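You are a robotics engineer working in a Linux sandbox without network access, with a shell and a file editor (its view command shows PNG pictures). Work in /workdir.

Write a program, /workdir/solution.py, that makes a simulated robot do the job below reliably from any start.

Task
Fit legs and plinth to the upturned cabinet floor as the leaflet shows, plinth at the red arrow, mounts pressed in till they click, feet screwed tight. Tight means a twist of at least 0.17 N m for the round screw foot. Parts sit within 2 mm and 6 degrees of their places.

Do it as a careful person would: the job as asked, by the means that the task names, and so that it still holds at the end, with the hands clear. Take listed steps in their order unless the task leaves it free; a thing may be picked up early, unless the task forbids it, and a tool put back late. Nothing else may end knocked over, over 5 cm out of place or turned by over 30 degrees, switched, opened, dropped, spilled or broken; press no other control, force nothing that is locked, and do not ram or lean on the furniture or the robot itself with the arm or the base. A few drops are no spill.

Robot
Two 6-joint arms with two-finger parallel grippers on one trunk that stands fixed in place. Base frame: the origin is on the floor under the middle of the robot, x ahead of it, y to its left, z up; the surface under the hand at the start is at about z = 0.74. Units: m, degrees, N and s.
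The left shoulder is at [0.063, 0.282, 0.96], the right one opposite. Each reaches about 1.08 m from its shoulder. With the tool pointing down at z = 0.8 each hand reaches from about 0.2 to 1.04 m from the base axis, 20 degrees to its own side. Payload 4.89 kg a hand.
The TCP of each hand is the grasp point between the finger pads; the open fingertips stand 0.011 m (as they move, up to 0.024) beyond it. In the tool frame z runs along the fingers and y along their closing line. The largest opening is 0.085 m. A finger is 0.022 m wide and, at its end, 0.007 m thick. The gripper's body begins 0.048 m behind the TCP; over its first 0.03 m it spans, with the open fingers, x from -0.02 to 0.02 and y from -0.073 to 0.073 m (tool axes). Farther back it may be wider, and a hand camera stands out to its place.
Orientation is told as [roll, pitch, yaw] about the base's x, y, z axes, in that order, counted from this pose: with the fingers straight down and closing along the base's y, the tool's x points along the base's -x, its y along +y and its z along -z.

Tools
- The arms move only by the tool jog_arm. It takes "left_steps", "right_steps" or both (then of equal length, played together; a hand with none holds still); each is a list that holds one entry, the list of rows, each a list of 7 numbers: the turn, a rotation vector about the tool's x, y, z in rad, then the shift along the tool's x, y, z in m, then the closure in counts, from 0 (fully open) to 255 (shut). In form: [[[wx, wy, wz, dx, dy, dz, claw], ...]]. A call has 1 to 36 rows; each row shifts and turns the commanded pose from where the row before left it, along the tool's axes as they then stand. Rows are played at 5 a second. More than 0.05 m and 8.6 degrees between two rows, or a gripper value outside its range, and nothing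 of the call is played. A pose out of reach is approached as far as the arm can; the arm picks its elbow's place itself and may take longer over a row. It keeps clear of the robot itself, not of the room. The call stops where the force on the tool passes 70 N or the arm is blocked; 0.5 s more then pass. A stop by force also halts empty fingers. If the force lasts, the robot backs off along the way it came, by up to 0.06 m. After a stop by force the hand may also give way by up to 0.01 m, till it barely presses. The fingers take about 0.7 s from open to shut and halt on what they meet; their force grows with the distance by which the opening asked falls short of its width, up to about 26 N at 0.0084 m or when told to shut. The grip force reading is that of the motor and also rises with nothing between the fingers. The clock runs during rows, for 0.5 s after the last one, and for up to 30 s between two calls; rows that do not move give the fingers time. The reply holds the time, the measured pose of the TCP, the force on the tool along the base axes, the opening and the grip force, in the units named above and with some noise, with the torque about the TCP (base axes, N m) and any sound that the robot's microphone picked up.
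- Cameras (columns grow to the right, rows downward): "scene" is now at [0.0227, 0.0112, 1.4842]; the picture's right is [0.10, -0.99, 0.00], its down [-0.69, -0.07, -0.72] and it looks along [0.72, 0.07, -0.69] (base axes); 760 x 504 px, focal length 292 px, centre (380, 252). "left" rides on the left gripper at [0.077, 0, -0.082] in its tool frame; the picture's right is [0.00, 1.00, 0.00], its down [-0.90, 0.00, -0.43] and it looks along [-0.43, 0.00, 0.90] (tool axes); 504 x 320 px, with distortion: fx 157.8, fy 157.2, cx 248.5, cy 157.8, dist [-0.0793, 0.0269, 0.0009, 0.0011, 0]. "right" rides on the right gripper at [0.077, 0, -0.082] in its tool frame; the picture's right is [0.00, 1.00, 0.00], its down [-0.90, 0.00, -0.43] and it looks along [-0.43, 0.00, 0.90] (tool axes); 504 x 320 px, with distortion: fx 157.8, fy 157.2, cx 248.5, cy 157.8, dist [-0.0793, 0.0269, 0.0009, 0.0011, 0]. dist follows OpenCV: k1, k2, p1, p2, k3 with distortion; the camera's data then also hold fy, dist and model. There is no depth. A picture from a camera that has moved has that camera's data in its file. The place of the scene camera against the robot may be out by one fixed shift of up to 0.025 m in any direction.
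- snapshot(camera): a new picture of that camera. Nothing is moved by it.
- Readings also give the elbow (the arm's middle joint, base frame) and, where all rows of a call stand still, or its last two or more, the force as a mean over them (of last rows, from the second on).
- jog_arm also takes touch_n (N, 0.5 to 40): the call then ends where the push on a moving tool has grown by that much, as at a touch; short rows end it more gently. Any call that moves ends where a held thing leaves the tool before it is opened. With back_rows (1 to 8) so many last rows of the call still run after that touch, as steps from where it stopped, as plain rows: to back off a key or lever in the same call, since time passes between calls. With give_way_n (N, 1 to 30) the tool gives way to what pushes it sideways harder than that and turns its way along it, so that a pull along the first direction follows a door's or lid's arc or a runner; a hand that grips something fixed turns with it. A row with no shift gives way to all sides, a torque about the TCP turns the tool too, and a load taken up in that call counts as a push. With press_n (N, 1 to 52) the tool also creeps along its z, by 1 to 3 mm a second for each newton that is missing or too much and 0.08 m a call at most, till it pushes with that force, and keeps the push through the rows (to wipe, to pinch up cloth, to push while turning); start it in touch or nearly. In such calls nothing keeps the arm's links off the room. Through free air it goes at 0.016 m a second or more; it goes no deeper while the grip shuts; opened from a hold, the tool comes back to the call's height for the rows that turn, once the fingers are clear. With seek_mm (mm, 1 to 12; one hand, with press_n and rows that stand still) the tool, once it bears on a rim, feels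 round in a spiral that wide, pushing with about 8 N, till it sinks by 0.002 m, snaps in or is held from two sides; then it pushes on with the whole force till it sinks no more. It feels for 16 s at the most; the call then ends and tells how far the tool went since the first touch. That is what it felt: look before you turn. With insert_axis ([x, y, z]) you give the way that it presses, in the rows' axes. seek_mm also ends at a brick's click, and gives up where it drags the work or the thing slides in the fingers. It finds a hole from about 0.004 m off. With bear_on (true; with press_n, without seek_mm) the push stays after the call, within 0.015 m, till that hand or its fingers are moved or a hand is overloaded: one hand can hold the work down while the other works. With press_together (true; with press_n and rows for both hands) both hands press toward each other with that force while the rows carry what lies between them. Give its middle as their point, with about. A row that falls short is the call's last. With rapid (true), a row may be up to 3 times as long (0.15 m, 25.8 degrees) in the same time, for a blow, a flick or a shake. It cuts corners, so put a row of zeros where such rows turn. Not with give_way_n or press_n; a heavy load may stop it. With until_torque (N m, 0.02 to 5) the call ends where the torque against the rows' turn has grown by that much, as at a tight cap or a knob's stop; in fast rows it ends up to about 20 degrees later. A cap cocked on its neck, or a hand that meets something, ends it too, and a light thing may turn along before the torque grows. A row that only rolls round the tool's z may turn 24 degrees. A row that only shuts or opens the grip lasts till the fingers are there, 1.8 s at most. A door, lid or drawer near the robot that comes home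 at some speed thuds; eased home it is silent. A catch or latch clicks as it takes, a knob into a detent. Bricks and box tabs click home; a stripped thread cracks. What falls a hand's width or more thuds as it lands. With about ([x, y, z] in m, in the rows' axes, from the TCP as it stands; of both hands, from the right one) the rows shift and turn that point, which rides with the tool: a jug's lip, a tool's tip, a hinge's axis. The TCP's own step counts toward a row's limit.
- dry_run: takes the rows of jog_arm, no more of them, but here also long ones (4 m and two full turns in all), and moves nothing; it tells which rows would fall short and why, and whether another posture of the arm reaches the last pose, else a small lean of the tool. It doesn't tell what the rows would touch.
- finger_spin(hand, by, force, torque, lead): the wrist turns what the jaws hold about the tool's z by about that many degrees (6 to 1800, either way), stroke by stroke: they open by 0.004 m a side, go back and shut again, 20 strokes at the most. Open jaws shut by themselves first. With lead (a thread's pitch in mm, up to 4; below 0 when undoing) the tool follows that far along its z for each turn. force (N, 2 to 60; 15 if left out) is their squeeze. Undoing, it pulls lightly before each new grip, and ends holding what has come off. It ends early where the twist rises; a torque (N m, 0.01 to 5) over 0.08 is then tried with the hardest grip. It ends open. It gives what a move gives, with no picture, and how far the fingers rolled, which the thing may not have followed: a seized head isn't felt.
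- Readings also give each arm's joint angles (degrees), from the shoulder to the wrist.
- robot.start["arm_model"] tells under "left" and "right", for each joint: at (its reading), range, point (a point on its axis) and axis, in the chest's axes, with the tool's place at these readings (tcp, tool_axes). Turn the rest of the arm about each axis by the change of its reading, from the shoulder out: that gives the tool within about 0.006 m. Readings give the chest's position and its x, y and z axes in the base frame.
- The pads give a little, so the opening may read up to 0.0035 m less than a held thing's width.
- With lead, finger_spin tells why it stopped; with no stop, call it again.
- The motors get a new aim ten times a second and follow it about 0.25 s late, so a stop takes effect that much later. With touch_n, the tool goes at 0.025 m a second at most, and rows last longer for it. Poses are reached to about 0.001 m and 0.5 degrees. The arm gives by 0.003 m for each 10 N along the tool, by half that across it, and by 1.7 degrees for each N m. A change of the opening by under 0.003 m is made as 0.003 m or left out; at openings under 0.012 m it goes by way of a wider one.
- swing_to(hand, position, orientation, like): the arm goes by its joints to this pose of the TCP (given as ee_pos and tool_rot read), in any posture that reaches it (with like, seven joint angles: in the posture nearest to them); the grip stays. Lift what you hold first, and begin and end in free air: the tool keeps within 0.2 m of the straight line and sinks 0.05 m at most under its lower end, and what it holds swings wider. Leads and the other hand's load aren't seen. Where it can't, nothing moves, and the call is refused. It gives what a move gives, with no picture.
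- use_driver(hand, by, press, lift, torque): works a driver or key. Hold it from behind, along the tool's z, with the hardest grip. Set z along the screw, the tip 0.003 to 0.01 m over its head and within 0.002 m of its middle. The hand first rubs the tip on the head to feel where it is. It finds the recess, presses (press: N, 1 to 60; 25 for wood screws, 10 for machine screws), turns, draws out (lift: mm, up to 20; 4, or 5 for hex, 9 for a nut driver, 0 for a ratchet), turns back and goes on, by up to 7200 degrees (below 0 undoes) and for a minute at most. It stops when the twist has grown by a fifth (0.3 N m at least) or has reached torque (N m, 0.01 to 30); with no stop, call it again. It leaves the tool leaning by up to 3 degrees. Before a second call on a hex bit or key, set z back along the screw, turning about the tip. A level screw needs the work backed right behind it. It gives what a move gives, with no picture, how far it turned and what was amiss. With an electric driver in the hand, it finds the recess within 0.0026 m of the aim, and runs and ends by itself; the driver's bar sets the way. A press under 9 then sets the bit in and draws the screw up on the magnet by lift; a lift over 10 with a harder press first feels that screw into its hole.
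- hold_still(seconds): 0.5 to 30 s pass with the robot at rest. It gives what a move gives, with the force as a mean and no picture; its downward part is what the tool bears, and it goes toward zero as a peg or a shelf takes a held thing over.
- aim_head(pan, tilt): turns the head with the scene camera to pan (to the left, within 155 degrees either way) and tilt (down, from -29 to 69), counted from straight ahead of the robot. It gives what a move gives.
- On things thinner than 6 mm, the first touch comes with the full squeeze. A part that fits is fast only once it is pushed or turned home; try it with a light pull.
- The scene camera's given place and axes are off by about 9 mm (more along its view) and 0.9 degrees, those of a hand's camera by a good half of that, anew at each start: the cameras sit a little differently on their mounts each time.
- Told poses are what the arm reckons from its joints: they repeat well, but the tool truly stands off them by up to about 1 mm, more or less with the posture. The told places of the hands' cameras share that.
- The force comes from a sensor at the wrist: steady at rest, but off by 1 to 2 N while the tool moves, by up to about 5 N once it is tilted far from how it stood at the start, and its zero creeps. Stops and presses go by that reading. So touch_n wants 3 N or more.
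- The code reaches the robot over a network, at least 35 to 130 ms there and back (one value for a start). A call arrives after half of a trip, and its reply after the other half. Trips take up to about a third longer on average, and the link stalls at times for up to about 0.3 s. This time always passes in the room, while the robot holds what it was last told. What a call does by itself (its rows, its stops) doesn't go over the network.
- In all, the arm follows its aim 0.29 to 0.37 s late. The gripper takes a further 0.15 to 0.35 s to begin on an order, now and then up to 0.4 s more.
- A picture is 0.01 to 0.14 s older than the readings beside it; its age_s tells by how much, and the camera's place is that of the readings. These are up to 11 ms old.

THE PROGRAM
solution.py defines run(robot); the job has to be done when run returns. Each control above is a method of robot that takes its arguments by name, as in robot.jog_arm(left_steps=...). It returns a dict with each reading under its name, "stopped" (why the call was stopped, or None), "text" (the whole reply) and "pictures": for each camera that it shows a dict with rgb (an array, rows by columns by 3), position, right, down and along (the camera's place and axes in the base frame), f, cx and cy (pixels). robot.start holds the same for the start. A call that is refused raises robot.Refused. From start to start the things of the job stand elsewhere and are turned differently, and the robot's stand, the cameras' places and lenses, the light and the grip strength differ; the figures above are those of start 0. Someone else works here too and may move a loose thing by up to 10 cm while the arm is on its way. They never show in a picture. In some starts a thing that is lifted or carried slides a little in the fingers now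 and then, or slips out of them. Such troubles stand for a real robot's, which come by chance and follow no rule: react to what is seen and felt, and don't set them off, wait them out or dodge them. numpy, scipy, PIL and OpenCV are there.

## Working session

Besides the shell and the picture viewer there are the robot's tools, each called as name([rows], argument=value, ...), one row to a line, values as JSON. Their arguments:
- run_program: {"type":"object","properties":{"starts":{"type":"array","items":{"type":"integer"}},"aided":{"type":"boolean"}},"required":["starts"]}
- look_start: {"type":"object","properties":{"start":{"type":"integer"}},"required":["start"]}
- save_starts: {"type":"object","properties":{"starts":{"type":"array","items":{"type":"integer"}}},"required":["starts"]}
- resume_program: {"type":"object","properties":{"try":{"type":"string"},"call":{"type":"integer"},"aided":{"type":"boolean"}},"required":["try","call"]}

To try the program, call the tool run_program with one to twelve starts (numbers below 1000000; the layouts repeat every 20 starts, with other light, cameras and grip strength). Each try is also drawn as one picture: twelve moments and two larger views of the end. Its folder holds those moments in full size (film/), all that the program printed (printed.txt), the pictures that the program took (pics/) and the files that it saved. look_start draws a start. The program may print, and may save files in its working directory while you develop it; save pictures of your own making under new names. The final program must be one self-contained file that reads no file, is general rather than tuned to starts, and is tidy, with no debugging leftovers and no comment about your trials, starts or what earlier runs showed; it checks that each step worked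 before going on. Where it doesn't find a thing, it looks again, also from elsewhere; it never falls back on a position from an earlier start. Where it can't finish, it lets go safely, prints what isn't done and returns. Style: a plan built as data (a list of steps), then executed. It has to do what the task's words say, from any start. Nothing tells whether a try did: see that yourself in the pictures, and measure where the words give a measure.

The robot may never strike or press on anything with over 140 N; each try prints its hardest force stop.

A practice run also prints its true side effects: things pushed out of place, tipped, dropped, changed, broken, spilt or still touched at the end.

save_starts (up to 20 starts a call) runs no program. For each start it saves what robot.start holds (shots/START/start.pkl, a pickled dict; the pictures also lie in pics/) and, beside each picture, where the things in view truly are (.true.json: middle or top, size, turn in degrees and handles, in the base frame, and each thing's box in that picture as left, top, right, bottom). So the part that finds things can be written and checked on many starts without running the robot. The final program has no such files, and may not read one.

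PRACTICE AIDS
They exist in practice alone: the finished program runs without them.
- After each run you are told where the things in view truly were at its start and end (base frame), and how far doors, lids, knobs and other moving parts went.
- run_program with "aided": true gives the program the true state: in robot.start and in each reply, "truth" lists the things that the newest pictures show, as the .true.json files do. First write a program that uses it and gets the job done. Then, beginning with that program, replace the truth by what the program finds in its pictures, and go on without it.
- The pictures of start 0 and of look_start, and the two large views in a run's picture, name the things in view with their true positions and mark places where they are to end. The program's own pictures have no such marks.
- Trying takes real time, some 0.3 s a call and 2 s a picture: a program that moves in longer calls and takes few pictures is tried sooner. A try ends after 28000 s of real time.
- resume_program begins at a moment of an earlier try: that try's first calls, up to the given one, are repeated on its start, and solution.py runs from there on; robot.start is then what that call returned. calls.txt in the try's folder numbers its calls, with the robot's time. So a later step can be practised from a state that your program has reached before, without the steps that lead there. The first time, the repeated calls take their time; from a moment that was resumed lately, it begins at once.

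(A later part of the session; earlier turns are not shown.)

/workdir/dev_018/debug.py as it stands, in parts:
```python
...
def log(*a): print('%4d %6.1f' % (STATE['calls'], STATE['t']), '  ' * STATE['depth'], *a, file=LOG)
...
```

run_program(starts=[120,121,122,123,124,125,128,129], aided=true)

```text
start 120: the program ran to its end; ended at 2374 s after 1247 calls; force stops 0; side effects: none; picture: runs/018_start120/film.png
truly, at the start (base frame, m): upturned cabinet floor middle [0.816, 0.081, 0.75], turned -5.0 degrees; square black leg middle [0.825, 0.294, 0.79], turned -90.0 degrees; square black leg middle [0.83, -0.121, 0.79], turned -91.0 degrees; square black leg middle [0.881, 0.519, 0.789], turned 179.0 degrees; square black leg middle [0.886, -0.142, 0.789], turned 10.0 degrees; orange plinth catch middle [0.725, 0.3, 0.757], turned -90.0 degrees; orange plinth catch middle [0.729, -0.149, 0.757], turned -91.0 degrees; green plinth middle [0.931, -0.242, 0.798], turned -91.0 degrees; silver plinth vent middle [0.923, 0.35, 0.774], turned -90.0 degrees; grey leg mount middle [0.67, 0.521, 0.758], turned -106.0 degrees; grey leg mount middle [0.727, 0.398, 0.768], turned -90.0 degrees; grey leg mount middle [0.659, -0.25, 0.763], turned -107.0 degrees; grey leg mount middle [0.77, -0.388, 0.763], turned 123.0 degrees; round screw foot middle [0.803, 0.451, 0.767], turned -50.0 degrees; round screw foot middle [0.829, 0.366, 0.767], turned 141.0 degrees; round screw foot middle [0.863, -0.267, 0.767], turned 134.0 degrees
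truly, at the end (base frame, m): upturned cabinet floor middle [0.816, 0.08, 0.75], turned -5.0 degrees; square black leg middle [0.711, 0.011, 0.808], turned -95.0 degrees; square black leg middle [0.907, -0.007, 0.808], turned -96.0 degrees; square black leg middle [0.922, 0.162, 0.808], turned 173.0 degrees; square black leg middle [0.727, 0.18, 0.808], turned -7.0 degrees; orange plinth catch middle [0.906, -0.016, 0.818], turned -5.0 degrees; orange plinth catch middle [0.71, 0.001, 0.818], turned -4.0 degrees; green plinth middle [0.806, -0.042, 0.809], turned -5.0 degrees; silver plinth vent middle [0.806, -0.047, 0.833], turned 175.0 degrees; grey leg mount middle [0.711, 0.011, 0.768], turned -5.0 degrees; grey leg mount middle [0.922, 0.162, 0.768], turned -6.0 degrees; grey leg mount middle [0.727, 0.18, 0.768], turned 175.0 degrees; grey leg mount middle [0.906, -0.007, 0.768], turned 174.0 degrees; round screw foot middle [0.727, 0.18, 0.843], turned 61.0 degrees; round screw foot middle [0.922, 0.162, 0.843], turned -57.0 degrees; round screw foot middle [0.907, -0.007, 0.843], turned -150.0 degrees
mount fitted
mount fitted
mount fitted
mount fitted
leg fitted
leg fitted
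leg fitted
leg fitted
catch fitted
catch fitted
foot fitted
foot fitted
foot fitted
foot fitted
plinth fitted
vent fitted

start 121: the program ran to its end; ended at 2020 s after 1166 calls; force stops 0; side effects: none; picture: runs/018_start121/film.png
truly, at the start (base frame, m): upturned cabinet floor middle [0.707, 0.076, 0.75], turned -91.0 degrees; square black leg middle [0.724, 0.3, 0.789], turned 85.0 degrees; square black leg middle [0.717, -0.126, 0.789], turned -161.0 degrees; square black leg middle [0.907, 0.399, 0.757], turned -169.0 degrees; square black leg middle [0.669, -0.184, 0.79], turned -90.0 degrees; orange plinth catch middle [0.512, 0.293, 0.753], turned -98.0 degrees; orange plinth catch middle [0.57, -0.145, 0.757], turned -90.0 degrees; green plinth middle [0.825, -0.251, 0.789], turned 87.0 degrees; silver plinth vent middle [0.773, 0.35, 0.774], turned -90.0 degrees; grey leg mount middle [0.607, 0.537, 0.762], turned 105.0 degrees; grey leg mount middle [0.515, 0.375, 0.763], turned 176.0 degrees; grey leg mount middle [0.581, -0.219, 0.768], turned -56.0 degrees; grey leg mount middle [0.503, -0.332, 0.763], turned -100.0 degrees; round screw foot middle [0.704, 0.541, 0.758], turned 69.0 degrees; round screw foot middle [0.675, 0.458, 0.767], turned -74.0 degrees; round screw foot middle [0.669, -0.262, 0.768], turned -90.0 degrees
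truly, at the end (base frame, m): upturned cabinet floor middle [0.707, 0.076, 0.75], turned -91.0 degrees; square black leg middle [0.802, 0.172, 0.808], turned 87.0 degrees; square black leg middle [0.631, 0.176, 0.808], turned 178.0 degrees; square black leg middle [0.627, -0.02, 0.808], turned -1.0 degrees; square black leg middle [0.797, -0.024, 0.808], turned -93.0 degrees; orange plinth catch middle [0.621, 0.176, 0.818], turned -91.0 degrees; orange plinth catch middle [0.618, -0.02, 0.818], turned -91.0 degrees; green plinth middle [0.586, 0.079, 0.809], turned -91.0 degrees; silver plinth vent middle [0.582, 0.08, 0.833], turned -91.0 degrees; grey leg mount middle [0.802, 0.172, 0.768], turned 89.0 degrees; grey leg mount middle [0.627, -0.02, 0.768], turned 89.0 degrees; grey leg mount middle [0.632, 0.176, 0.768], turned -91.0 degrees; grey leg mount middle [0.797, -0.024, 0.768], turned 89.0 degrees; round screw foot middle [0.802, 0.172, 0.843], turned -154.0 degrees; round screw foot middle [0.631, 0.176, 0.843], turned 155.0 degrees; round screw foot middle [0.627, -0.02, 0.843], turned 97.0 degrees
mount fitted
mount fitted
mount fitted
mount fitted
leg fitted
leg fitted
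leg fitted
leg fitted
catch fitted
catch fitted
foot fitted
foot fitted
foot fitted
foot fitted
setback: the floor is no longer where it was
plinth fitted
vent fitted

start 122: the program ran to its end; ended at 2581 s after 1441 calls; force stops 0; side effects: none; picture: runs/018_start122/film.png
truly, at the start (base frame, m): upturned cabinet floor middle [0.747, -0.013, 0.75], turned 177.0 degrees; square black leg middle [0.775, 0.194, 0.79], turned -90.0 degrees; square black leg middle [0.77, -0.224, 0.79], turned -93.0 degrees; square black leg middle [0.872, 0.359, 0.79], turned 106.0 degrees; square black leg middle [0.766, -0.292, 0.79], turned -93.0 degrees; orange plinth catch middle [0.64, 0.218, 0.757], turned 8.0 degrees; orange plinth catch middle [0.668, -0.248, 0.757], turned -93.0 degrees; green plinth middle [0.936, -0.362, 0.796], turned -36.0 degrees; silver plinth vent middle [0.921, 0.475, 0.751], turned 163.0 degrees; grey leg mount middle [0.608, 0.375, 0.763], turned -90.0 degrees; grey leg mount middle [0.714, 0.305, 0.768], turned -7.0 degrees; grey leg mount middle [0.665, -0.348, 0.768], turned -93.0 degrees; grey leg mount middle [0.659, -0.442, 0.768], turned -93.0 degrees; round screw foot middle [0.745, 0.445, 0.758], turned -25.0 degrees; round screw foot middle [0.861, 0.264, 0.767], turned -31.0 degrees; round screw foot middle [0.761, -0.37, 0.768], turned -93.0 degrees
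truly, at the end (base frame, m): upturned cabinet floor middle [0.748, -0.012, 0.75], turned 176.0 degrees; square black leg middle [0.851, 0.06, 0.808], turned -94.0 degrees; square black leg middle [0.656, 0.073, 0.808], turned -94.0 degrees; square black leg middle [0.645, -0.097, 0.808], turned 84.0 degrees; square black leg middle [0.84, -0.11, 0.808], turned -95.0 degrees; orange plinth catch middle [0.852, 0.07, 0.818], turned 176.0 degrees; orange plinth catch middle [0.657, 0.083, 0.818], turned 176.0 degrees; green plinth middle [0.757, 0.111, 0.809], turned 176.0 degrees; silver plinth vent middle [0.757, 0.115, 0.833], turned -3.0 degrees; grey leg mount middle [0.645, -0.097, 0.768], turned 175.0 degrees; grey leg mount middle [0.851, 0.059, 0.768], turned -4.0 degrees; grey leg mount middle [0.656, 0.072, 0.768], turned -4.0 degrees; grey leg mount middle [0.84, -0.11, 0.768], turned -3.0 degrees; round screw foot middle [0.851, 0.06, 0.843], turned 140.0 degrees; round screw foot middle [0.645, -0.097, 0.843], turned -153.0 degrees; round screw foot middle [0.84, -0.11, 0.843], turned 83.0 degrees
mount fitted
mount fitted
mount fitted
mount fitted
leg fitted
leg fitted
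leg fitted
leg fitted
catch fitted
catch fitted
foot fitted
foot fitted
foot fitted
setback: the foot is no longer where it was
setback: a mount has sprung out
foot fitted
setback: the floor is no longer where it was
plinth fitted
vent fitted

start 123: the program ran to its end; ended at 2472 s after 1328 calls; force stops 0; side effects: none; picture: runs/018_start123/film.png
truly, at the start (base frame, m): upturned cabinet floor middle [0.876, -0.03, 0.75], turned -89.0 degrees; square black leg middle [0.872, 0.191, 0.79], turned -85.0 degrees; square black leg middle [0.866, -0.217, 0.79], turned -91.0 degrees; square black leg middle [1.069, 0.418, 0.757], turned 2.0 degrees; square black leg middle [0.902, -0.273, 0.79], turned 63.0 degrees; orange plinth catch middle [0.737, 0.198, 0.757], turned 166.0 degrees; orange plinth catch middle [0.766, -0.245, 0.757], turned -91.0 degrees; green plinth middle [0.966, -0.34, 0.798], turned -91.0 degrees; silver plinth vent middle [1.001, 0.276, 0.774], turned 31.0 degrees; grey leg mount middle [0.758, 0.377, 0.768], turned -85.0 degrees; grey leg mount middle [0.766, 0.286, 0.768], turned -85.0 degrees; grey leg mount middle [0.813, -0.327, 0.767], turned -90.0 degrees; grey leg mount middle [0.702, -0.46, 0.763], turned 89.0 degrees; round screw foot middle [0.84, 0.41, 0.767], turned -86.0 degrees; round screw foot middle [0.858, 0.262, 0.767], turned 57.0 degrees; round screw foot middle [0.898, -0.383, 0.767], turned 56.0 degrees
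truly, at the end (base frame, m): upturned cabinet floor middle [0.874, -0.032, 0.75], turned -90.0 degrees; square black leg middle [0.966, 0.066, 0.808], turned -90.0 degrees; square black leg middle [0.796, 0.065, 0.808], turned -90.0 degrees; square black leg middle [0.966, -0.13, 0.808], turned -180.0 degrees; square black leg middle [0.796, -0.131, 0.808], turned 91.0 degrees; orange plinth catch middle [0.786, 0.065, 0.818], turned -88.0 degrees; orange plinth catch middle [0.787, -0.131, 0.818], turned -89.0 degrees; green plinth middle [0.753, -0.035, 0.809], turned -90.0 degrees; silver plinth vent middle [0.749, -0.035, 0.833], turned 90.0 degrees; grey leg mount middle [0.796, -0.131, 0.768], turned -90.0 degrees; grey leg mount middle [0.796, 0.065, 0.768], turned -90.0 degrees; grey leg mount middle [0.966, -0.13, 0.768], turned -90.0 degrees; grey leg mount middle [0.966, 0.066, 0.768], turned 90.0 degrees; round screw foot middle [0.796, 0.065, 0.843], turned 97.0 degrees; round screw foot middle [0.966, 0.066, 0.843], turned 176.0 degrees; round screw foot middle [0.966, -0.13, 0.843], turned 134.0 degrees
mount fitted
mount fitted
mount fitted
setback: the floor is no longer where it was
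mount fitted
leg fitted
leg fitted
leg fitted
leg fitted
catch fitted
catch fitted
foot fitted
foot fitted
foot fitted
foot fitted
plinth fitted
vent fitted

start 124: the program ran to its end; ended at 2267 s after 1342 calls; force stops 0; side effects: none; picture: runs/018_start124/film.png
truly, at the start (base frame, m): upturned cabinet floor middle [0.748, -0.025, 0.75], turned -95.0 degrees; square black leg middle [0.725, 0.194, 0.79], turned -90.0 degrees; square black leg middle [0.715, -0.224, 0.79], turned -90.0 degrees; square black leg middle [0.946, 0.414, 0.757], turned 110.0 degrees; square black leg middle [0.715, -0.292, 0.79], turned -90.0 degrees; orange plinth catch middle [0.581, 0.204, 0.756], turned -84.0 degrees; orange plinth catch middle [0.615, -0.253, 0.757], turned -90.0 degrees; green plinth middle [0.817, -0.344, 0.798], turned -90.0 degrees; silver plinth vent middle [0.88, 0.314, 0.772], turned 157.0 degrees; grey leg mount middle [0.674, 0.367, 0.767], turned -89.0 degrees; grey leg mount middle [0.571, 0.278, 0.763], turned 127.0 degrees; grey leg mount middle [0.605, -0.305, 0.767], turned 12.0 degrees; grey leg mount middle [0.652, -0.457, 0.768], turned 24.0 degrees; round screw foot middle [0.772, 0.397, 0.767], turned 172.0 degrees; round screw foot middle [0.754, 0.287, 0.767], turned 146.0 degrees; round screw foot middle [0.714, -0.37, 0.768], turned -90.0 degrees
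truly, at the end (base frame, m): upturned cabinet floor middle [0.748, -0.025, 0.75], turned -94.0 degrees; square black leg middle [0.847, 0.066, 0.808], turned -96.0 degrees; square black leg middle [0.833, -0.13, 0.808], turned -96.0 degrees; square black leg middle [0.678, 0.079, 0.808], turned 86.0 degrees; square black leg middle [0.664, -0.117, 0.808], turned -94.0 degrees; orange plinth catch middle [0.668, 0.079, 0.818], turned -94.0 degrees; orange plinth catch middle [0.654, -0.116, 0.818], turned -94.0 degrees; green plinth middle [0.628, -0.016, 0.809], turned -94.0 degrees; silver plinth vent middle [0.623, -0.015, 0.833], turned -94.0 degrees; grey leg mount middle [0.848, 0.066, 0.768], turned -94.0 degrees; grey leg mount middle [0.678, 0.079, 0.768], turned 86.0 degrees; grey leg mount middle [0.833, -0.13, 0.768], turned 86.0 degrees; grey leg mount middle [0.663, -0.117, 0.768], turned 86.0 degrees; round screw foot middle [0.847, 0.066, 0.843], turned -25.0 degrees; round screw foot middle [0.678, 0.079, 0.843], turned -67.0 degrees; round screw foot middle [0.833, -0.13, 0.843], turned 107.0 degrees
mount fitted
mount fitted
mount fitted
mount fitted
leg fitted
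leg fitted
leg fitted
setback: the leg slipped out of the fingers
setback: the leg slipped out of the fingers
leg fitted
catch fitted
catch fitted
foot fitted
foot fitted
foot fitted
foot fitted
setback: the arm did not get to its place
plinth fitted
vent fitted

start 125: the program ran to its end; ended at 2245 s after 1313 calls; force stops 0; side effects: none; picture: runs/018_start125/film.png
truly, at the start (base frame, m): upturned cabinet floor middle [0.734, 0.028, 0.75], turned -89.0 degrees; square black leg middle [0.682, 0.272, 0.789], turned 148.0 degrees; square black leg middle [0.721, -0.168, 0.79], turned -89.0 degrees; square black leg middle [0.934, 0.497, 0.757], turned 176.0 degrees; square black leg middle [0.759, -0.233, 0.79], turned -68.0 degrees; orange plinth catch middle [0.602, 0.277, 0.757], turned -71.0 degrees; orange plinth catch middle [0.621, -0.199, 0.757], turned -89.0 degrees; green plinth middle [0.825, -0.287, 0.798], turned -89.0 degrees; silver plinth vent middle [0.876, 0.353, 0.772], turned -42.0 degrees; grey leg mount middle [0.586, 0.482, 0.763], turned 72.0 degrees; grey leg mount middle [0.582, 0.371, 0.763], turned 162.0 degrees; grey leg mount middle [0.624, -0.299, 0.768], turned -89.0 degrees; grey leg mount middle [0.625, -0.393, 0.768], turned -89.0 degrees; round screw foot middle [0.682, 0.46, 0.767], turned 149.0 degrees; round screw foot middle [0.761, 0.241, 0.767], turned -150.0 degrees; round screw foot middle [0.693, -0.252, 0.767], turned 175.0 degrees
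truly, at the end (base frame, m): upturned cabinet floor middle [0.735, 0.029, 0.75], turned -89.0 degrees; square black leg middle [0.825, 0.129, 0.808], turned -180.0 degrees; square black leg middle [0.659, -0.071, 0.808], turned -89.0 degrees; square black leg middle [0.829, -0.067, 0.808], turned -1.0 degrees; square black leg middle [0.654, 0.126, 0.808], turned -89.0 degrees; orange plinth catch middle [0.65, -0.071, 0.818], turned -89.0 degrees; orange plinth catch middle [0.644, 0.125, 0.818], turned -88.0 degrees; green plinth middle [0.614, 0.027, 0.809], turned -88.0 degrees; silver plinth vent middle [0.609, 0.026, 0.833], turned -88.0 degrees; grey leg mount middle [0.824, 0.129, 0.768], turned -88.0 degrees; grey leg mount middle [0.659, -0.071, 0.768], turned 91.0 degrees; grey leg mount middle [0.655, 0.125, 0.768], turned -89.0 degrees; grey leg mount middle [0.829, -0.067, 0.768], turned -89.0 degrees; round screw foot middle [0.654, 0.126, 0.843], turned -14.0 degrees; round screw foot middle [0.659, -0.071, 0.843], turned -15.0 degrees; round screw foot middle [0.829, -0.067, 0.843], turned -11.0 degrees
mount fitted
mount fitted
setback: the mount does not go in
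mount fitted
setback: the mount does not go in
mount fitted
leg fitted
leg fitted
leg fitted
leg fitted
catch fitted
catch fitted
foot fitted
foot fitted
setback: the foot is no longer where it was
foot fitted
foot fitted
plinth fitted
vent fitted

start 128: the program ran to its end; ended at 2976 s after 1814 calls; force stops 0; side effects: none; picture: runs/018_start128/film.png
truly, at the start (base frame, m): upturned cabinet floor middle [0.788, -0.036, 0.75], turned -90.0 degrees; square black leg middle [0.775, 0.194, 0.79], turned -90.0 degrees; square black leg middle [0.767, -0.22, 0.79], turned -90.0 degrees; square black leg middle [1.014, 0.379, 0.757], turned -12.0 degrees; square black leg middle [0.767, -0.288, 0.79], turned -90.0 degrees; orange plinth catch middle [0.675, 0.2, 0.757], turned -90.0 degrees; orange plinth catch middle [0.667, -0.25, 0.757], turned -90.0 degrees; green plinth middle [0.869, -0.34, 0.798], turned -90.0 degrees; silver plinth vent middle [0.873, 0.25, 0.774], turned -90.0 degrees; grey leg mount middle [0.618, 0.385, 0.758], turned -85.0 degrees; grey leg mount middle [0.614, 0.282, 0.758], turned 1.0 degrees; grey leg mount middle [0.669, -0.35, 0.768], turned -90.0 degrees; grey leg mount middle [0.668, -0.444, 0.768], turned -90.0 degrees; round screw foot middle [0.753, 0.448, 0.758], turned 127.0 degrees; round screw foot middle [0.782, 0.351, 0.767], turned -78.0 degrees; round screw foot middle [0.807, -0.363, 0.767], turned -104.0 degrees
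truly, at the end (base frame, m): upturned cabinet floor middle [0.786, -0.04, 0.75], turned -89.0 degrees; square black leg middle [0.875, 0.06, 0.808], turned -89.0 degrees; square black leg middle [0.88, -0.136, 0.808], turned -90.0 degrees; square black leg middle [0.706, 0.056, 0.808], turned 180.0 degrees; square black leg middle [0.71, -0.14, 0.808], turned -90.0 degrees; orange plinth catch middle [0.696, 0.056, 0.818], turned -91.0 degrees; orange plinth catch middle [0.7, -0.14, 0.818], turned -90.0 degrees; green plinth middle [0.869, -0.342, 0.798], turned -90.0 degrees; silver plinth vent middle [0.871, 0.249, 0.774], turned -90.0 degrees; grey leg mount middle [0.71, -0.14, 0.768], turned 91.0 degrees; grey leg mount middle [0.876, 0.06, 0.768], turned 91.0 degrees; grey leg mount middle [0.706, 0.056, 0.768], turned -89.0 degrees; grey leg mount middle [0.88, -0.136, 0.768], turned -89.0 degrees; round screw foot middle [0.892, -0.08, 0.778], turned -63.0 degrees; round screw foot middle [0.71, -0.14, 0.843], turned 106.0 degrees; round screw foot middle [0.706, 0.056, 0.843], turned 88.0 degrees
mount fitted
mount fitted
mount fitted
setback: the mount slipped out of the fingers
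mount fitted
leg fitted
leg fitted
leg fitted
setback: the leg slipped out of the fingers
leg fitted
catch fitted
catch fitted
foot fitted
setback: the arm did not get through: stopped in row 31 (left hand): the held thing left the tool; the commanded pose is now the measured one
foot fitted
foot fitted
setback: no foot is to be found
setback: no foot is to be found
setback: no foot is to be found
setback: no foot is to be found
setback: the foot is not where it seemed to be
setback: the foot does not go in
setback: the foot does not go in
setback: the foot slipped out of the fingers
stopped: too many setbacks; not fitted: 1 x foot, 1 x plinth, 1 x vent
setback: the foot slipped out of the fingers

start 129: the program ran to its end; ended at 2942 s after 1749 calls; force stops 0; side effects: none; picture: runs/018_start129/film.png
truly, at the start (base frame, m): upturned cabinet floor middle [0.786, -0.029, 0.75], turned -90.0 degrees; square black leg middle [0.775, 0.194, 0.79], turned -90.0 degrees; square black leg middle [0.737, -0.219, 0.79], turned -87.0 degrees; square black leg middle [1.003, 0.334, 0.757], turned -10.0 degrees; square black leg middle [0.782, -0.294, 0.789], turned 104.0 degrees; orange plinth catch middle [0.675, 0.2, 0.757], turned -90.0 degrees; orange plinth catch middle [0.639, -0.255, 0.757], turned -87.0 degrees; green plinth middle [0.847, -0.332, 0.798], turned -87.0 degrees; silver plinth vent middle [0.873, 0.25, 0.774], turned -90.0 degrees; grey leg mount middle [0.622, 0.4, 0.758], turned -88.0 degrees; grey leg mount middle [0.604, 0.33, 0.763], turned -91.0 degrees; grey leg mount middle [0.647, -0.354, 0.768], turned -87.0 degrees; grey leg mount middle [0.653, -0.448, 0.768], turned -87.0 degrees; round screw foot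 middle [0.807, 0.448, 0.757], turned -30.0 degrees; round screw foot middle [0.808, 0.307, 0.767], turned -7.0 degrees; round screw foot middle [0.746, -0.364, 0.768], turned -87.0 degrees
truly, at the end (base frame, m): upturned cabinet floor middle [0.786, -0.028, 0.75], turned -90.0 degrees; square black leg middle [0.878, 0.069, 0.808], turned -89.0 degrees; square black leg middle [0.891, -0.126, 0.812], turned -90.0 degrees; square black leg middle [0.611, 0.068, 0.78], turned 5.0 degrees; square black leg middle [0.708, -0.127, 0.808], turned 87.0 degrees; orange plinth catch middle [0.698, -0.126, 0.818], turned -93.0 degrees; orange plinth catch middle [0.597, 0.067, 0.77], turned -86.0 degrees; green plinth middle [0.834, 0.034, 0.823], turned -93.0 degrees; silver plinth vent middle [0.876, 0.251, 0.774], turned -90.0 degrees; grey leg mount middle [0.708, -0.127, 0.768], turned -91.0 degrees; grey leg mount middle [0.878, 0.07, 0.768], turned 91.0 degrees; grey leg mount middle [0.882, -0.126, 0.773], turned -90.0 degrees; round screw foot middle [0.713, 0.182, 0.821], turned 124.0 degrees; round screw foot middle [0.724, 0.264, 0.766], turned -96.0 degrees; round screw foot middle [0.708, -0.127, 0.843], turned 130.0 degrees; round screw foot middle [0.767, -0.352, 0.757], turned 6.0 degrees
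mount fitted
mount fitted
mount fitted
setback: the arm did not get to its place
setback: the arm did not get to its place
setback: the arm did not get to its place
setback: the arm did not get to its place
setback: the arm did not get to its place
mount fitted
leg fitted
leg fitted
leg fitted
leg fitted
catch fitted
catch fitted
setback: the arm did not get through: stopped in row 18 (right hand): the held thing left the tool; the commanded pose is now the measured one
setback: the arm did not get to its place
setback: the arm did not get to its place
setback: the arm did not get to its place
setback: the arm did not get to its place
setback: a mount has sprung out
foot fitted
setback: the floor is no longer where it was
setback: the foot does not go in
setback: the foot does not go in
setback: the arm did not get through: stopped in row 3 (right hand): the force on the tool changed by as much as was asked; the commanded pose now lies on the row's line, as far along as the tool got
setback: the fingers did not get round the part
setback: the fingers did not get round the part
setback: the arm did not get through: stopped in row 7 (right hand): the force on the tool changed by as much as was asked; the commanded pose now lies on the row's line, as far along as the tool got
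setback: the foot does not go in
stopped: too many setbacks; not fitted: 3 x foot, 1 x plinth, 1 x vent
```

```bash
cd /workdir; ls runs/018_start128 | grep -v -E "dbg_|state_"; cat > dev/ctx.sh <<'E'
#!/bin/bash
# ctx.sh RUN FROM TO : compact log of calls FROM..TO
awk -v a=$2 -v b=$3 '$1>=a && $1<=b' runs/$1/log.txt | sed -E "s/>> ([a-z_]+) \{[^}]*\}/>> \1/; s/ +/ /g; s/\[ /[/g; s/the (left|right) tool went since the first touch//; s/; the commanded pose.*//; s/ bias \[[^]]*\]//" | cut -c1-${4:-230}
E
chmod +x dev/ctx.sh; grep -n '!!' runs/018_start128/log.txt | cut -c1-150;  grep '!!' runs/018_start129/log.txt | cut -c1-150
```

```text
calls.txt
film
film.png
log.txt
pics
printed.txt
rec.pkl
solution.py
49: 264  469.7        !! travel the mount slipped out of the fingers
109: 504  872.3          !! travel the leg slipped out of the fingers
182: 853 1491.7        !! travel the arm did not get through: stopped in row 31 (left hand): the held thing left the tool; the commanded pose is now t
234:1163 2047.1      !! fetch no foot is to be found
240:1251 2165.1      !! fetch no foot is to be found
246:1344 2289.0      !! fetch no foot is to be found
252:1437 2412.8      !! fetch no foot is to be found
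259:1536 2550.1        !! inspect the foot is not where it seemed to be
274:1611 2666.7      !! insert the foot does not go in
294:1777 2920.4      !! insert the foot does not go in
297:1781 2926.1      !! travel the foot slipped out of the fingers
299:1782 2931.4      !! travel the foot slipped out of the fingers
 320  507.8          !! travel the arm did not get to its place
 354  552.4          !! travel the arm did not get to its place
 390  610.2          !! travel the arm did not get to its place
 424  655.1          !! travel the arm did not get to its place
 462  716.6          !! travel the arm did not get to its place
 895 1443.1          !! travel the arm did not get through: stopped in row 18 (right hand): the held thing left the tool; the commanded pose is now th
 945 1525.2      !! insert the arm did not get to its place
 986 1591.7      !! insert the arm did not get to its place
1068 1730.5      !! insert the arm did not get to its place
1102 1793.0        !! travel the arm did not get to its place
1251 2140.6    !! fit a mount has sprung out
1348 2304.5      !! sight_seat the floor is no longer where it was
1396 2387.5      !! insert the foot does not go in
1445 2472.0      !! insert the foot does not go in
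1495 2558.7        !! travel the arm did not get through: stopped in row 3 (right hand): the force on the tool changed by as much as was asked; the co
1555 2643.9        !! take the fingers did not get round the part
1610 2721.9        !! take the fingers did not get round the part
1659 2794.8        !! travel the arm did not get through: stopped in row 7 (right hand): the force on the tool changed by as much as was asked; the co
1744 2925.9      !! insert the foot does not go in
```

```bash
cd /workdir; dev/ctx.sh 018_start128 830 1800 210 | grep -v stroke
```

```text
 833 1449.4 take, last match 0.59 err [-1.9 0. 1.2] tilt 3.7/0 yaw 2/127.0
 837 1456.7 took [-0.2 0. -0.2] [-0.1 -0.2 0. ] F [0.5 -0.1 -0.7] T [0. 0.09 0. ] gap 50.7 want 50.8
 852 1484.4 gauge 0.50 [-1.5 0.9 1.4] [0.7 -4.3 -10.1] gap 50.7 z 913 err [-0.3 -1.5 0.7] tilt 50.1/50 yaw 177/-54.0
 853 1491.7 >> jog_arm ['heard: thud', 'stopped in row 31 (left hand): the held thing left the tool
 853 1491.7 !! travel the arm did not get through: stopped in row 31 (left hand): the held thing left the tool
 853 1491.7 RECOVER
 871 1515.5 follow True 5 0.88 [0.5 0.9 0. ] [0. 0. -0.3]
 871 1515.5 SEARCH
 885 1537.0 update [('vent', 0.41, 871, 249), ('plinth', 0.72, 867, -339), ('foot', 0.6, 780, 350), ('foot', 0.56, 805, -362)] missing ['foot']
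 885 1537.0 FIT foot 3 setbacks 1
 885 1537.0 choose left [780.8 350.4 773.3] [2.5 1.9 5.8] 0.60 (98, -78, 89.3)
 893 1553.7 inspect 0.55 [781.1 350.6 773.3] [1.3 3. 6.9] moved 0.2 err [-1.2 -0.2 0. ] tilt 3.3/2 yaw 7/-78.0
 893 1553.7 grasp [0. 1.1 14.9] [0. -7. -90.] tool [781.1 351.1 788.2] [-1.4 -4.1 -43. ] gap 62
 898 1562.6 take, last match 0.57 err [-1.2 -0.3 0.3] tilt 3.5/2 yaw 8/-78.0
 904 1571.7 took [-0. -0.3 0.1] [-0.2 0.4 -0.3] F [0.2 -0.1 2.7] T [0.03 0.01 -0.01] gap 50.3 want 50.8
 921 1600.3 gauge 0.52 [-0.7 1.1 -0.4] [-3.5 -1.6 4.6] gap 50.3 z 914 err [-0.5 -0.7 0.1] tilt 53.8/53 yaw -126/-178.0
 925 1611.4 seat 0.37 floor [-0.4 0.9 0. ] -0.0 host [0.6 -0.6 0. ] 0.0 tool left [709.3 -140.1 937.3] [-4. -5.4 135.3] err [-1.3 -1. 0.3] tilt 0.3/2 yaw -179/102.0
 930 1621.1 push [-0. -0. -25.1] 8 short 10.5 F [-0.9 -1.2 -0.2] T [-0.18 0. 0. ] gap 50.3 [0.3 1.2 13.3] [0.4 -0.1 0. ]
 930 1621.1 inserted
 934 1626.5 confirm 0.48 1 [-0.6 0.6 11.8] [-0.8 -0.9 0.1] err [-1.6 0.7 -0.4] tilt 1.2/0 yaw -179/102.0
 934 1626.5 SCREW
 938 1631.1 follow True 1 0.81 [0.3 -0.5 0. ] [0. 0. 0.]
 938 1631.1 take, last match 0.81 err [-2. 0.4 0. ] tilt 0.0/0 yaw -89/-89.0
 944 1640.2 took [-0.1 -0.6 -0.2] [-0.3 -0.2 0. ] F [-0.1 0.6 1.9] T [-0.07 0.02 0.02] gap 50.7 want 50.8
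 989 1748.0 FIT foot 2 setbacks 0
 989 1748.0 choose right [805.8 -362.5 773.2] [-1. 3.9 -1.5] 0.56 (-98, -78, 89.3)
 998 1765.1 inspect 0.56 [805.5 -362.4 774.3] [-1.1 5.3 -5.2] moved 1.2 err [-2.1 0.5 1. ] tilt 5.4/2 yaw -5/-104.0
 998 1765.1 grasp [0. 0. 14.9] [0. 0. -90.] tool [806.8 -362.3 789.2] [-0.2 5.4 4.9] gap 62
1004 1773.5 take, last match 0.53 err [-2.3 0.7 1.3] tilt 5.6/2 yaw -5/-104.0
1010 1782.8 took [-0. 0.6 -0.1] [0. 0. -0.1] F [-0.7 0.5 -0.2] T [-0.07 -0.1 0.02] gap 50.7 want 50.8
1025 1809.5 gauge 0.54 [-0.8 0.5 1.4] [2.2 -4.2 1.2] gap 50.7 z 914 err [-0.4 -0.5 -0.1] tilt 52.5/51 yaw 176/62.0
1028 1813.3 seat 0.30 floor [0.4 0.1 0. ] 0.2 host [-0.2 -0.2 0. ] 1.3 tool right [704. 57.9 939.3] [2.4 4.1 -167.6] err [0.2 -0.6 -0.2] tilt 0.1/2 yaw -179/83.0
1033 1823.3 push [-0. -0. -25.7] 8 short 10.2 F [-0.3 1.4 0.1] T [0.16 -0.08 -0.01] gap 50.7 [0.3 -0.7 12.4] [-0.5 0.2 -0.1]
1033 1823.3 inserted
1037 1829.0 confirm 0.56 1 [0.1 0.7 11.2] [1. -2.7 0. ] err [-0. -0.4 -0.7] tilt 2.8/0 yaw -179/85.0
1037 1829.0 SCREW
1041 1833.4 follow True 1 0.83 [-0.1 -0.4 0. ] [0. 0. -0.1]
1041 1833.4 take, last match 0.83 err [-1.5 0.3 0. ] tilt 0.0/0 yaw -89/-89.0
1047 1842.6 took [0.6 0.4 -0. ] [0.3 0.1 -0.3] F [-0.4 0.4 2. ] T [-0.07 -0.03 0.01] gap 50.7 want 50.8
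1092 1952.6 FIT foot 1 setbacks 0
1092 1952.6 SURVEY
1163 2047.1 update [('vent', 0.41, 871, 249), ('plinth', 0.72, 867, -339)] missing ['foot']
1163 2047.1 !! fetch no foot is to be found
1163 2047.1 RECOVER
1181 2072.7 follow True 5 0.88 [-0.4 -0.1 0. ] [0. 0. 0.1]
1181 2072.7 FIT foot 1 setbacks 1
1181 2072.7 SURVEY
1251 2165.1 update [('vent', 0.41, 871, 249), ('plinth', 0.72, 867, -339)] missing ['foot']
1251 2165.1 !! fetch no foot is to be found
1251 2165.1 RECOVER
1269 2189.5 follow True 5 0.86 [-0.1 -0.1 0. ] [0. 0. 0.]
1269 2189.5 FIT foot 1 setbacks 2
1269 2189.5 SURVEY
1344 2289.0 update [('vent', 0.41, 871, 249), ('plinth', 0.72, 867, -339)] missing ['foot']
1344 2289.0 !! fetch no foot is to be found
1344 2289.0 RECOVER
1363 2314.9 follow True 5 0.89 [0.1 0.1 0. ] [0. 0. 0.]
1363 2314.9 FIT foot 1 setbacks 3
1363 2314.9 SURVEY
1437 2412.8 update [('vent', 0.41, 871, 249), ('plinth', 0.72, 867, -339)] missing ['foot']
1437 2412.8 !! fetch no foot is to be found
1437 2412.8 RECOVER
1455 2438.7 follow True 5 0.87 [0. -0.1 0. ] [0. 0. 0.]
1455 2438.7 FIT foot 1 setbacks 4
1455 2438.7 SURVEY
1529 2536.3 update [('vent', 0.41, 871, 249), ('plinth', 0.72, 867, -339), ('foot', 0.26, 595, -66)] missing []
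1529 2536.3 choose right [590.5 -66.4 766.8] [50.7 -0.7 -89.3] 0.26 (-98, 92, 89.3)
1536 2550.1 !! inspect the foot is not where it seemed to be
1536 2550.1 RECOVER
1556 2575.3 follow True 5 0.87 [-0.1 0.1 0. ] [0. 0. -0.]
1556 2575.3 SEARCH
1569 2592.4 update [('vent', 0.41, 871, 249), ('plinth', 0.72, 867, -339), ('foot', 0.63, 807, -101)] missing []
1569 2592.4 FIT foot 1 setbacks 5
1569 2592.4 choose right [807.1 -101.5 771.9] [-179.3 1.7 -2.7] 0.63 (-98, 92, 89.3)
1576 2605.8 inspect 0.75 [806.3 -102. 761.5] [-0.1 3.4 -0.3] moved 23.1 err [-2.1 -0. -22.8] tilt 3.4/180 yaw -0/-58.0
1576 2605.8 grasp [0. 6.7 22.6] [0. -22. -90.] tool [801. -100.8 784.4] [-0.8 -18.7 -10.1] gap 62
1581 2612.5 take, last match 0.71 err [-1.9 0.1 -23. ] tilt 2.5/180 yaw -1/-58.0
1587 2621.5 took [-0.4 0.3 0.2] [0.3 -0.1 0.2] F [0.4 0.1 -2.4] T [-0.05 -0.08 0. ] gap 51.1 want 50.8
1602 2645.2 gauge 0.32 [0.8 0.8 -0.4] [-1.2 -2.1 -1.2] gap 51.1 z 914 err [2. 19.2 -11.9] tilt 61.2/119 yaw -171/158.0
1605 2654.0 seat 0.67 floor [0.6 -0.2 0. ] -0.0 host [-0.7 -0.1 0. ] 0.3 tool right [874.8 55.9 944.8] [-0.9 -19.7 79.8] err [-0.6 -0.7 -23.2] tilt 0.2/180 yaw 91/32.0
1610 2664.3 push [-0. -0. -25.7] 8 short 0.0 F [-0.7 1.7 -1.8] T [-0.15 -0.11 -0.04] gap 51.1 [-0.6 0.3 1.5] [-0.1 -0.3 -0.2]
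1611 2666.7 push [0. 0. 36.5] 14 short 0.0 F [-0.5 1.2 -2.6] T [-0.06 -0.12 -0.05] gap 51.1 [-0.6 -0.1 37.9] [-0.1 -0.3 -0.2]
1611 2666.7 !! insert the foot does not go in
1611 2666.7 RECOVER
1633 2699.9 follow True 5 0.91 [-0.5 -0. 0. ] [0. 0. -0.2]
1633 2699.9 PUT_DOWN
1637 2717.8 push [-0. -0. -130.] 5 short 3.8 F [0.6 0.6 -1. ] T [-0.06 0.05 0.02] gap 51.1 [-372. 179.3 -87. ] [4.8 19. -169.1]
1639 2721.4 SEARCH
1652 2739.5 update [('vent', 0.41, 871, 249), ('plinth', 0.72, 867, -339)] missing ['foot']
1652 2739.5 FIT foot 1 setbacks 6
1652 2739.5 SURVEY
1732 2844.9 update [('vent', 0.41, 871, 249), ('plinth', 0.72, 867, -339), ('foot', 0.6, 708, -327)] missing []
1732 2844.9 choose right [708.4 -327.2 761.9] [179.4 2.1 -3.6] 0.60 (-98, 92, 89.3)
1739 2859.0 inspect 0.66 [708. -327.3 750.9] [-0.2 3.1 1.5] moved 23.6 err [-2.3 0.7 -22.4] tilt 3.2/180 yaw 2/-139.0
1739 2859.0 grasp [0. 6.7 22.6] [0. -22. -90.] tool [702.7 -328.5 773.9] [0.4 -18.9 11.4] gap 62
1744 2866.4 take, last match 0.58 err [-2.1 0.8 -22.7] tilt 2.3/180 yaw 2/-139.0
1750 2875.4 took [-0.6 -0.7 -0.2] [0.1 -0.1 -0.1] F [0.4 0.7 -2.1] T [-0.08 -0.04 -0.03] gap 50.7 want 50.8
1751 2878.0 push [0. 0. 40.] 25 short 0.0 F [0.4 0.5 -3. ] T [-0.02 -0.07 -0.02] gap 50.7 [-382.7 176.6 -58.1] [-0.5 2.2 -89.7]
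1766 2901.0 gauge 0.32 [0.9 1.4 0.3] [-2.2 -2. -0.9] gap 50.3 z 923 err [11.5 8.8 -17.5] tilt 42.3/137 yaw 140/-5.0
1770 2906.4 seat 0.55 floor [0.2 0.1 0. ] 0.1 host [-0.8 0.1 0. ] -0.3 tool right [876.6 54.2 945.7] [-1.8 -19.9 90.3] err [-0.8 -0.1 -23. ] tilt 0.1/179 yaw 81/-59.0
1776 2917.9 push [-0. -0. -25.] 8 short 0.0 F [-0.6 1. -1.9] T [-0.06 -0.09 -0.02] gap 50.3 [-1. -0.3 2.2] [0. 0.1 0.1]
1777 2920.4 push [0. 0. 35.8] 14 short 0.0 F [-0.3 1.5 -2.3] T [-0.11 -0.04 -0.02] gap 50.3 [-0.9 -0.5 37.9] [0. 0.1 0.1]
1777 2920.4 !! insert the foot does not go in
1777 2920.4 RECOVER
1781 2926.1 >> jog_arm ['heard: thud', 'stopped in row 8 (right hand): the held thing left the tool
1781 2926.1 !! travel the foot slipped out of the fingers
1781 2926.1 PUT_DOWN
1782 2931.4 !! travel the foot slipped out of the fingers
1782 2931.4 RECOVER
1800 2955.0 follow True 5 0.85 [-0.4 0.2 0. ] [0. 0. 0.1]
1800 2955.0 SEARCH
```

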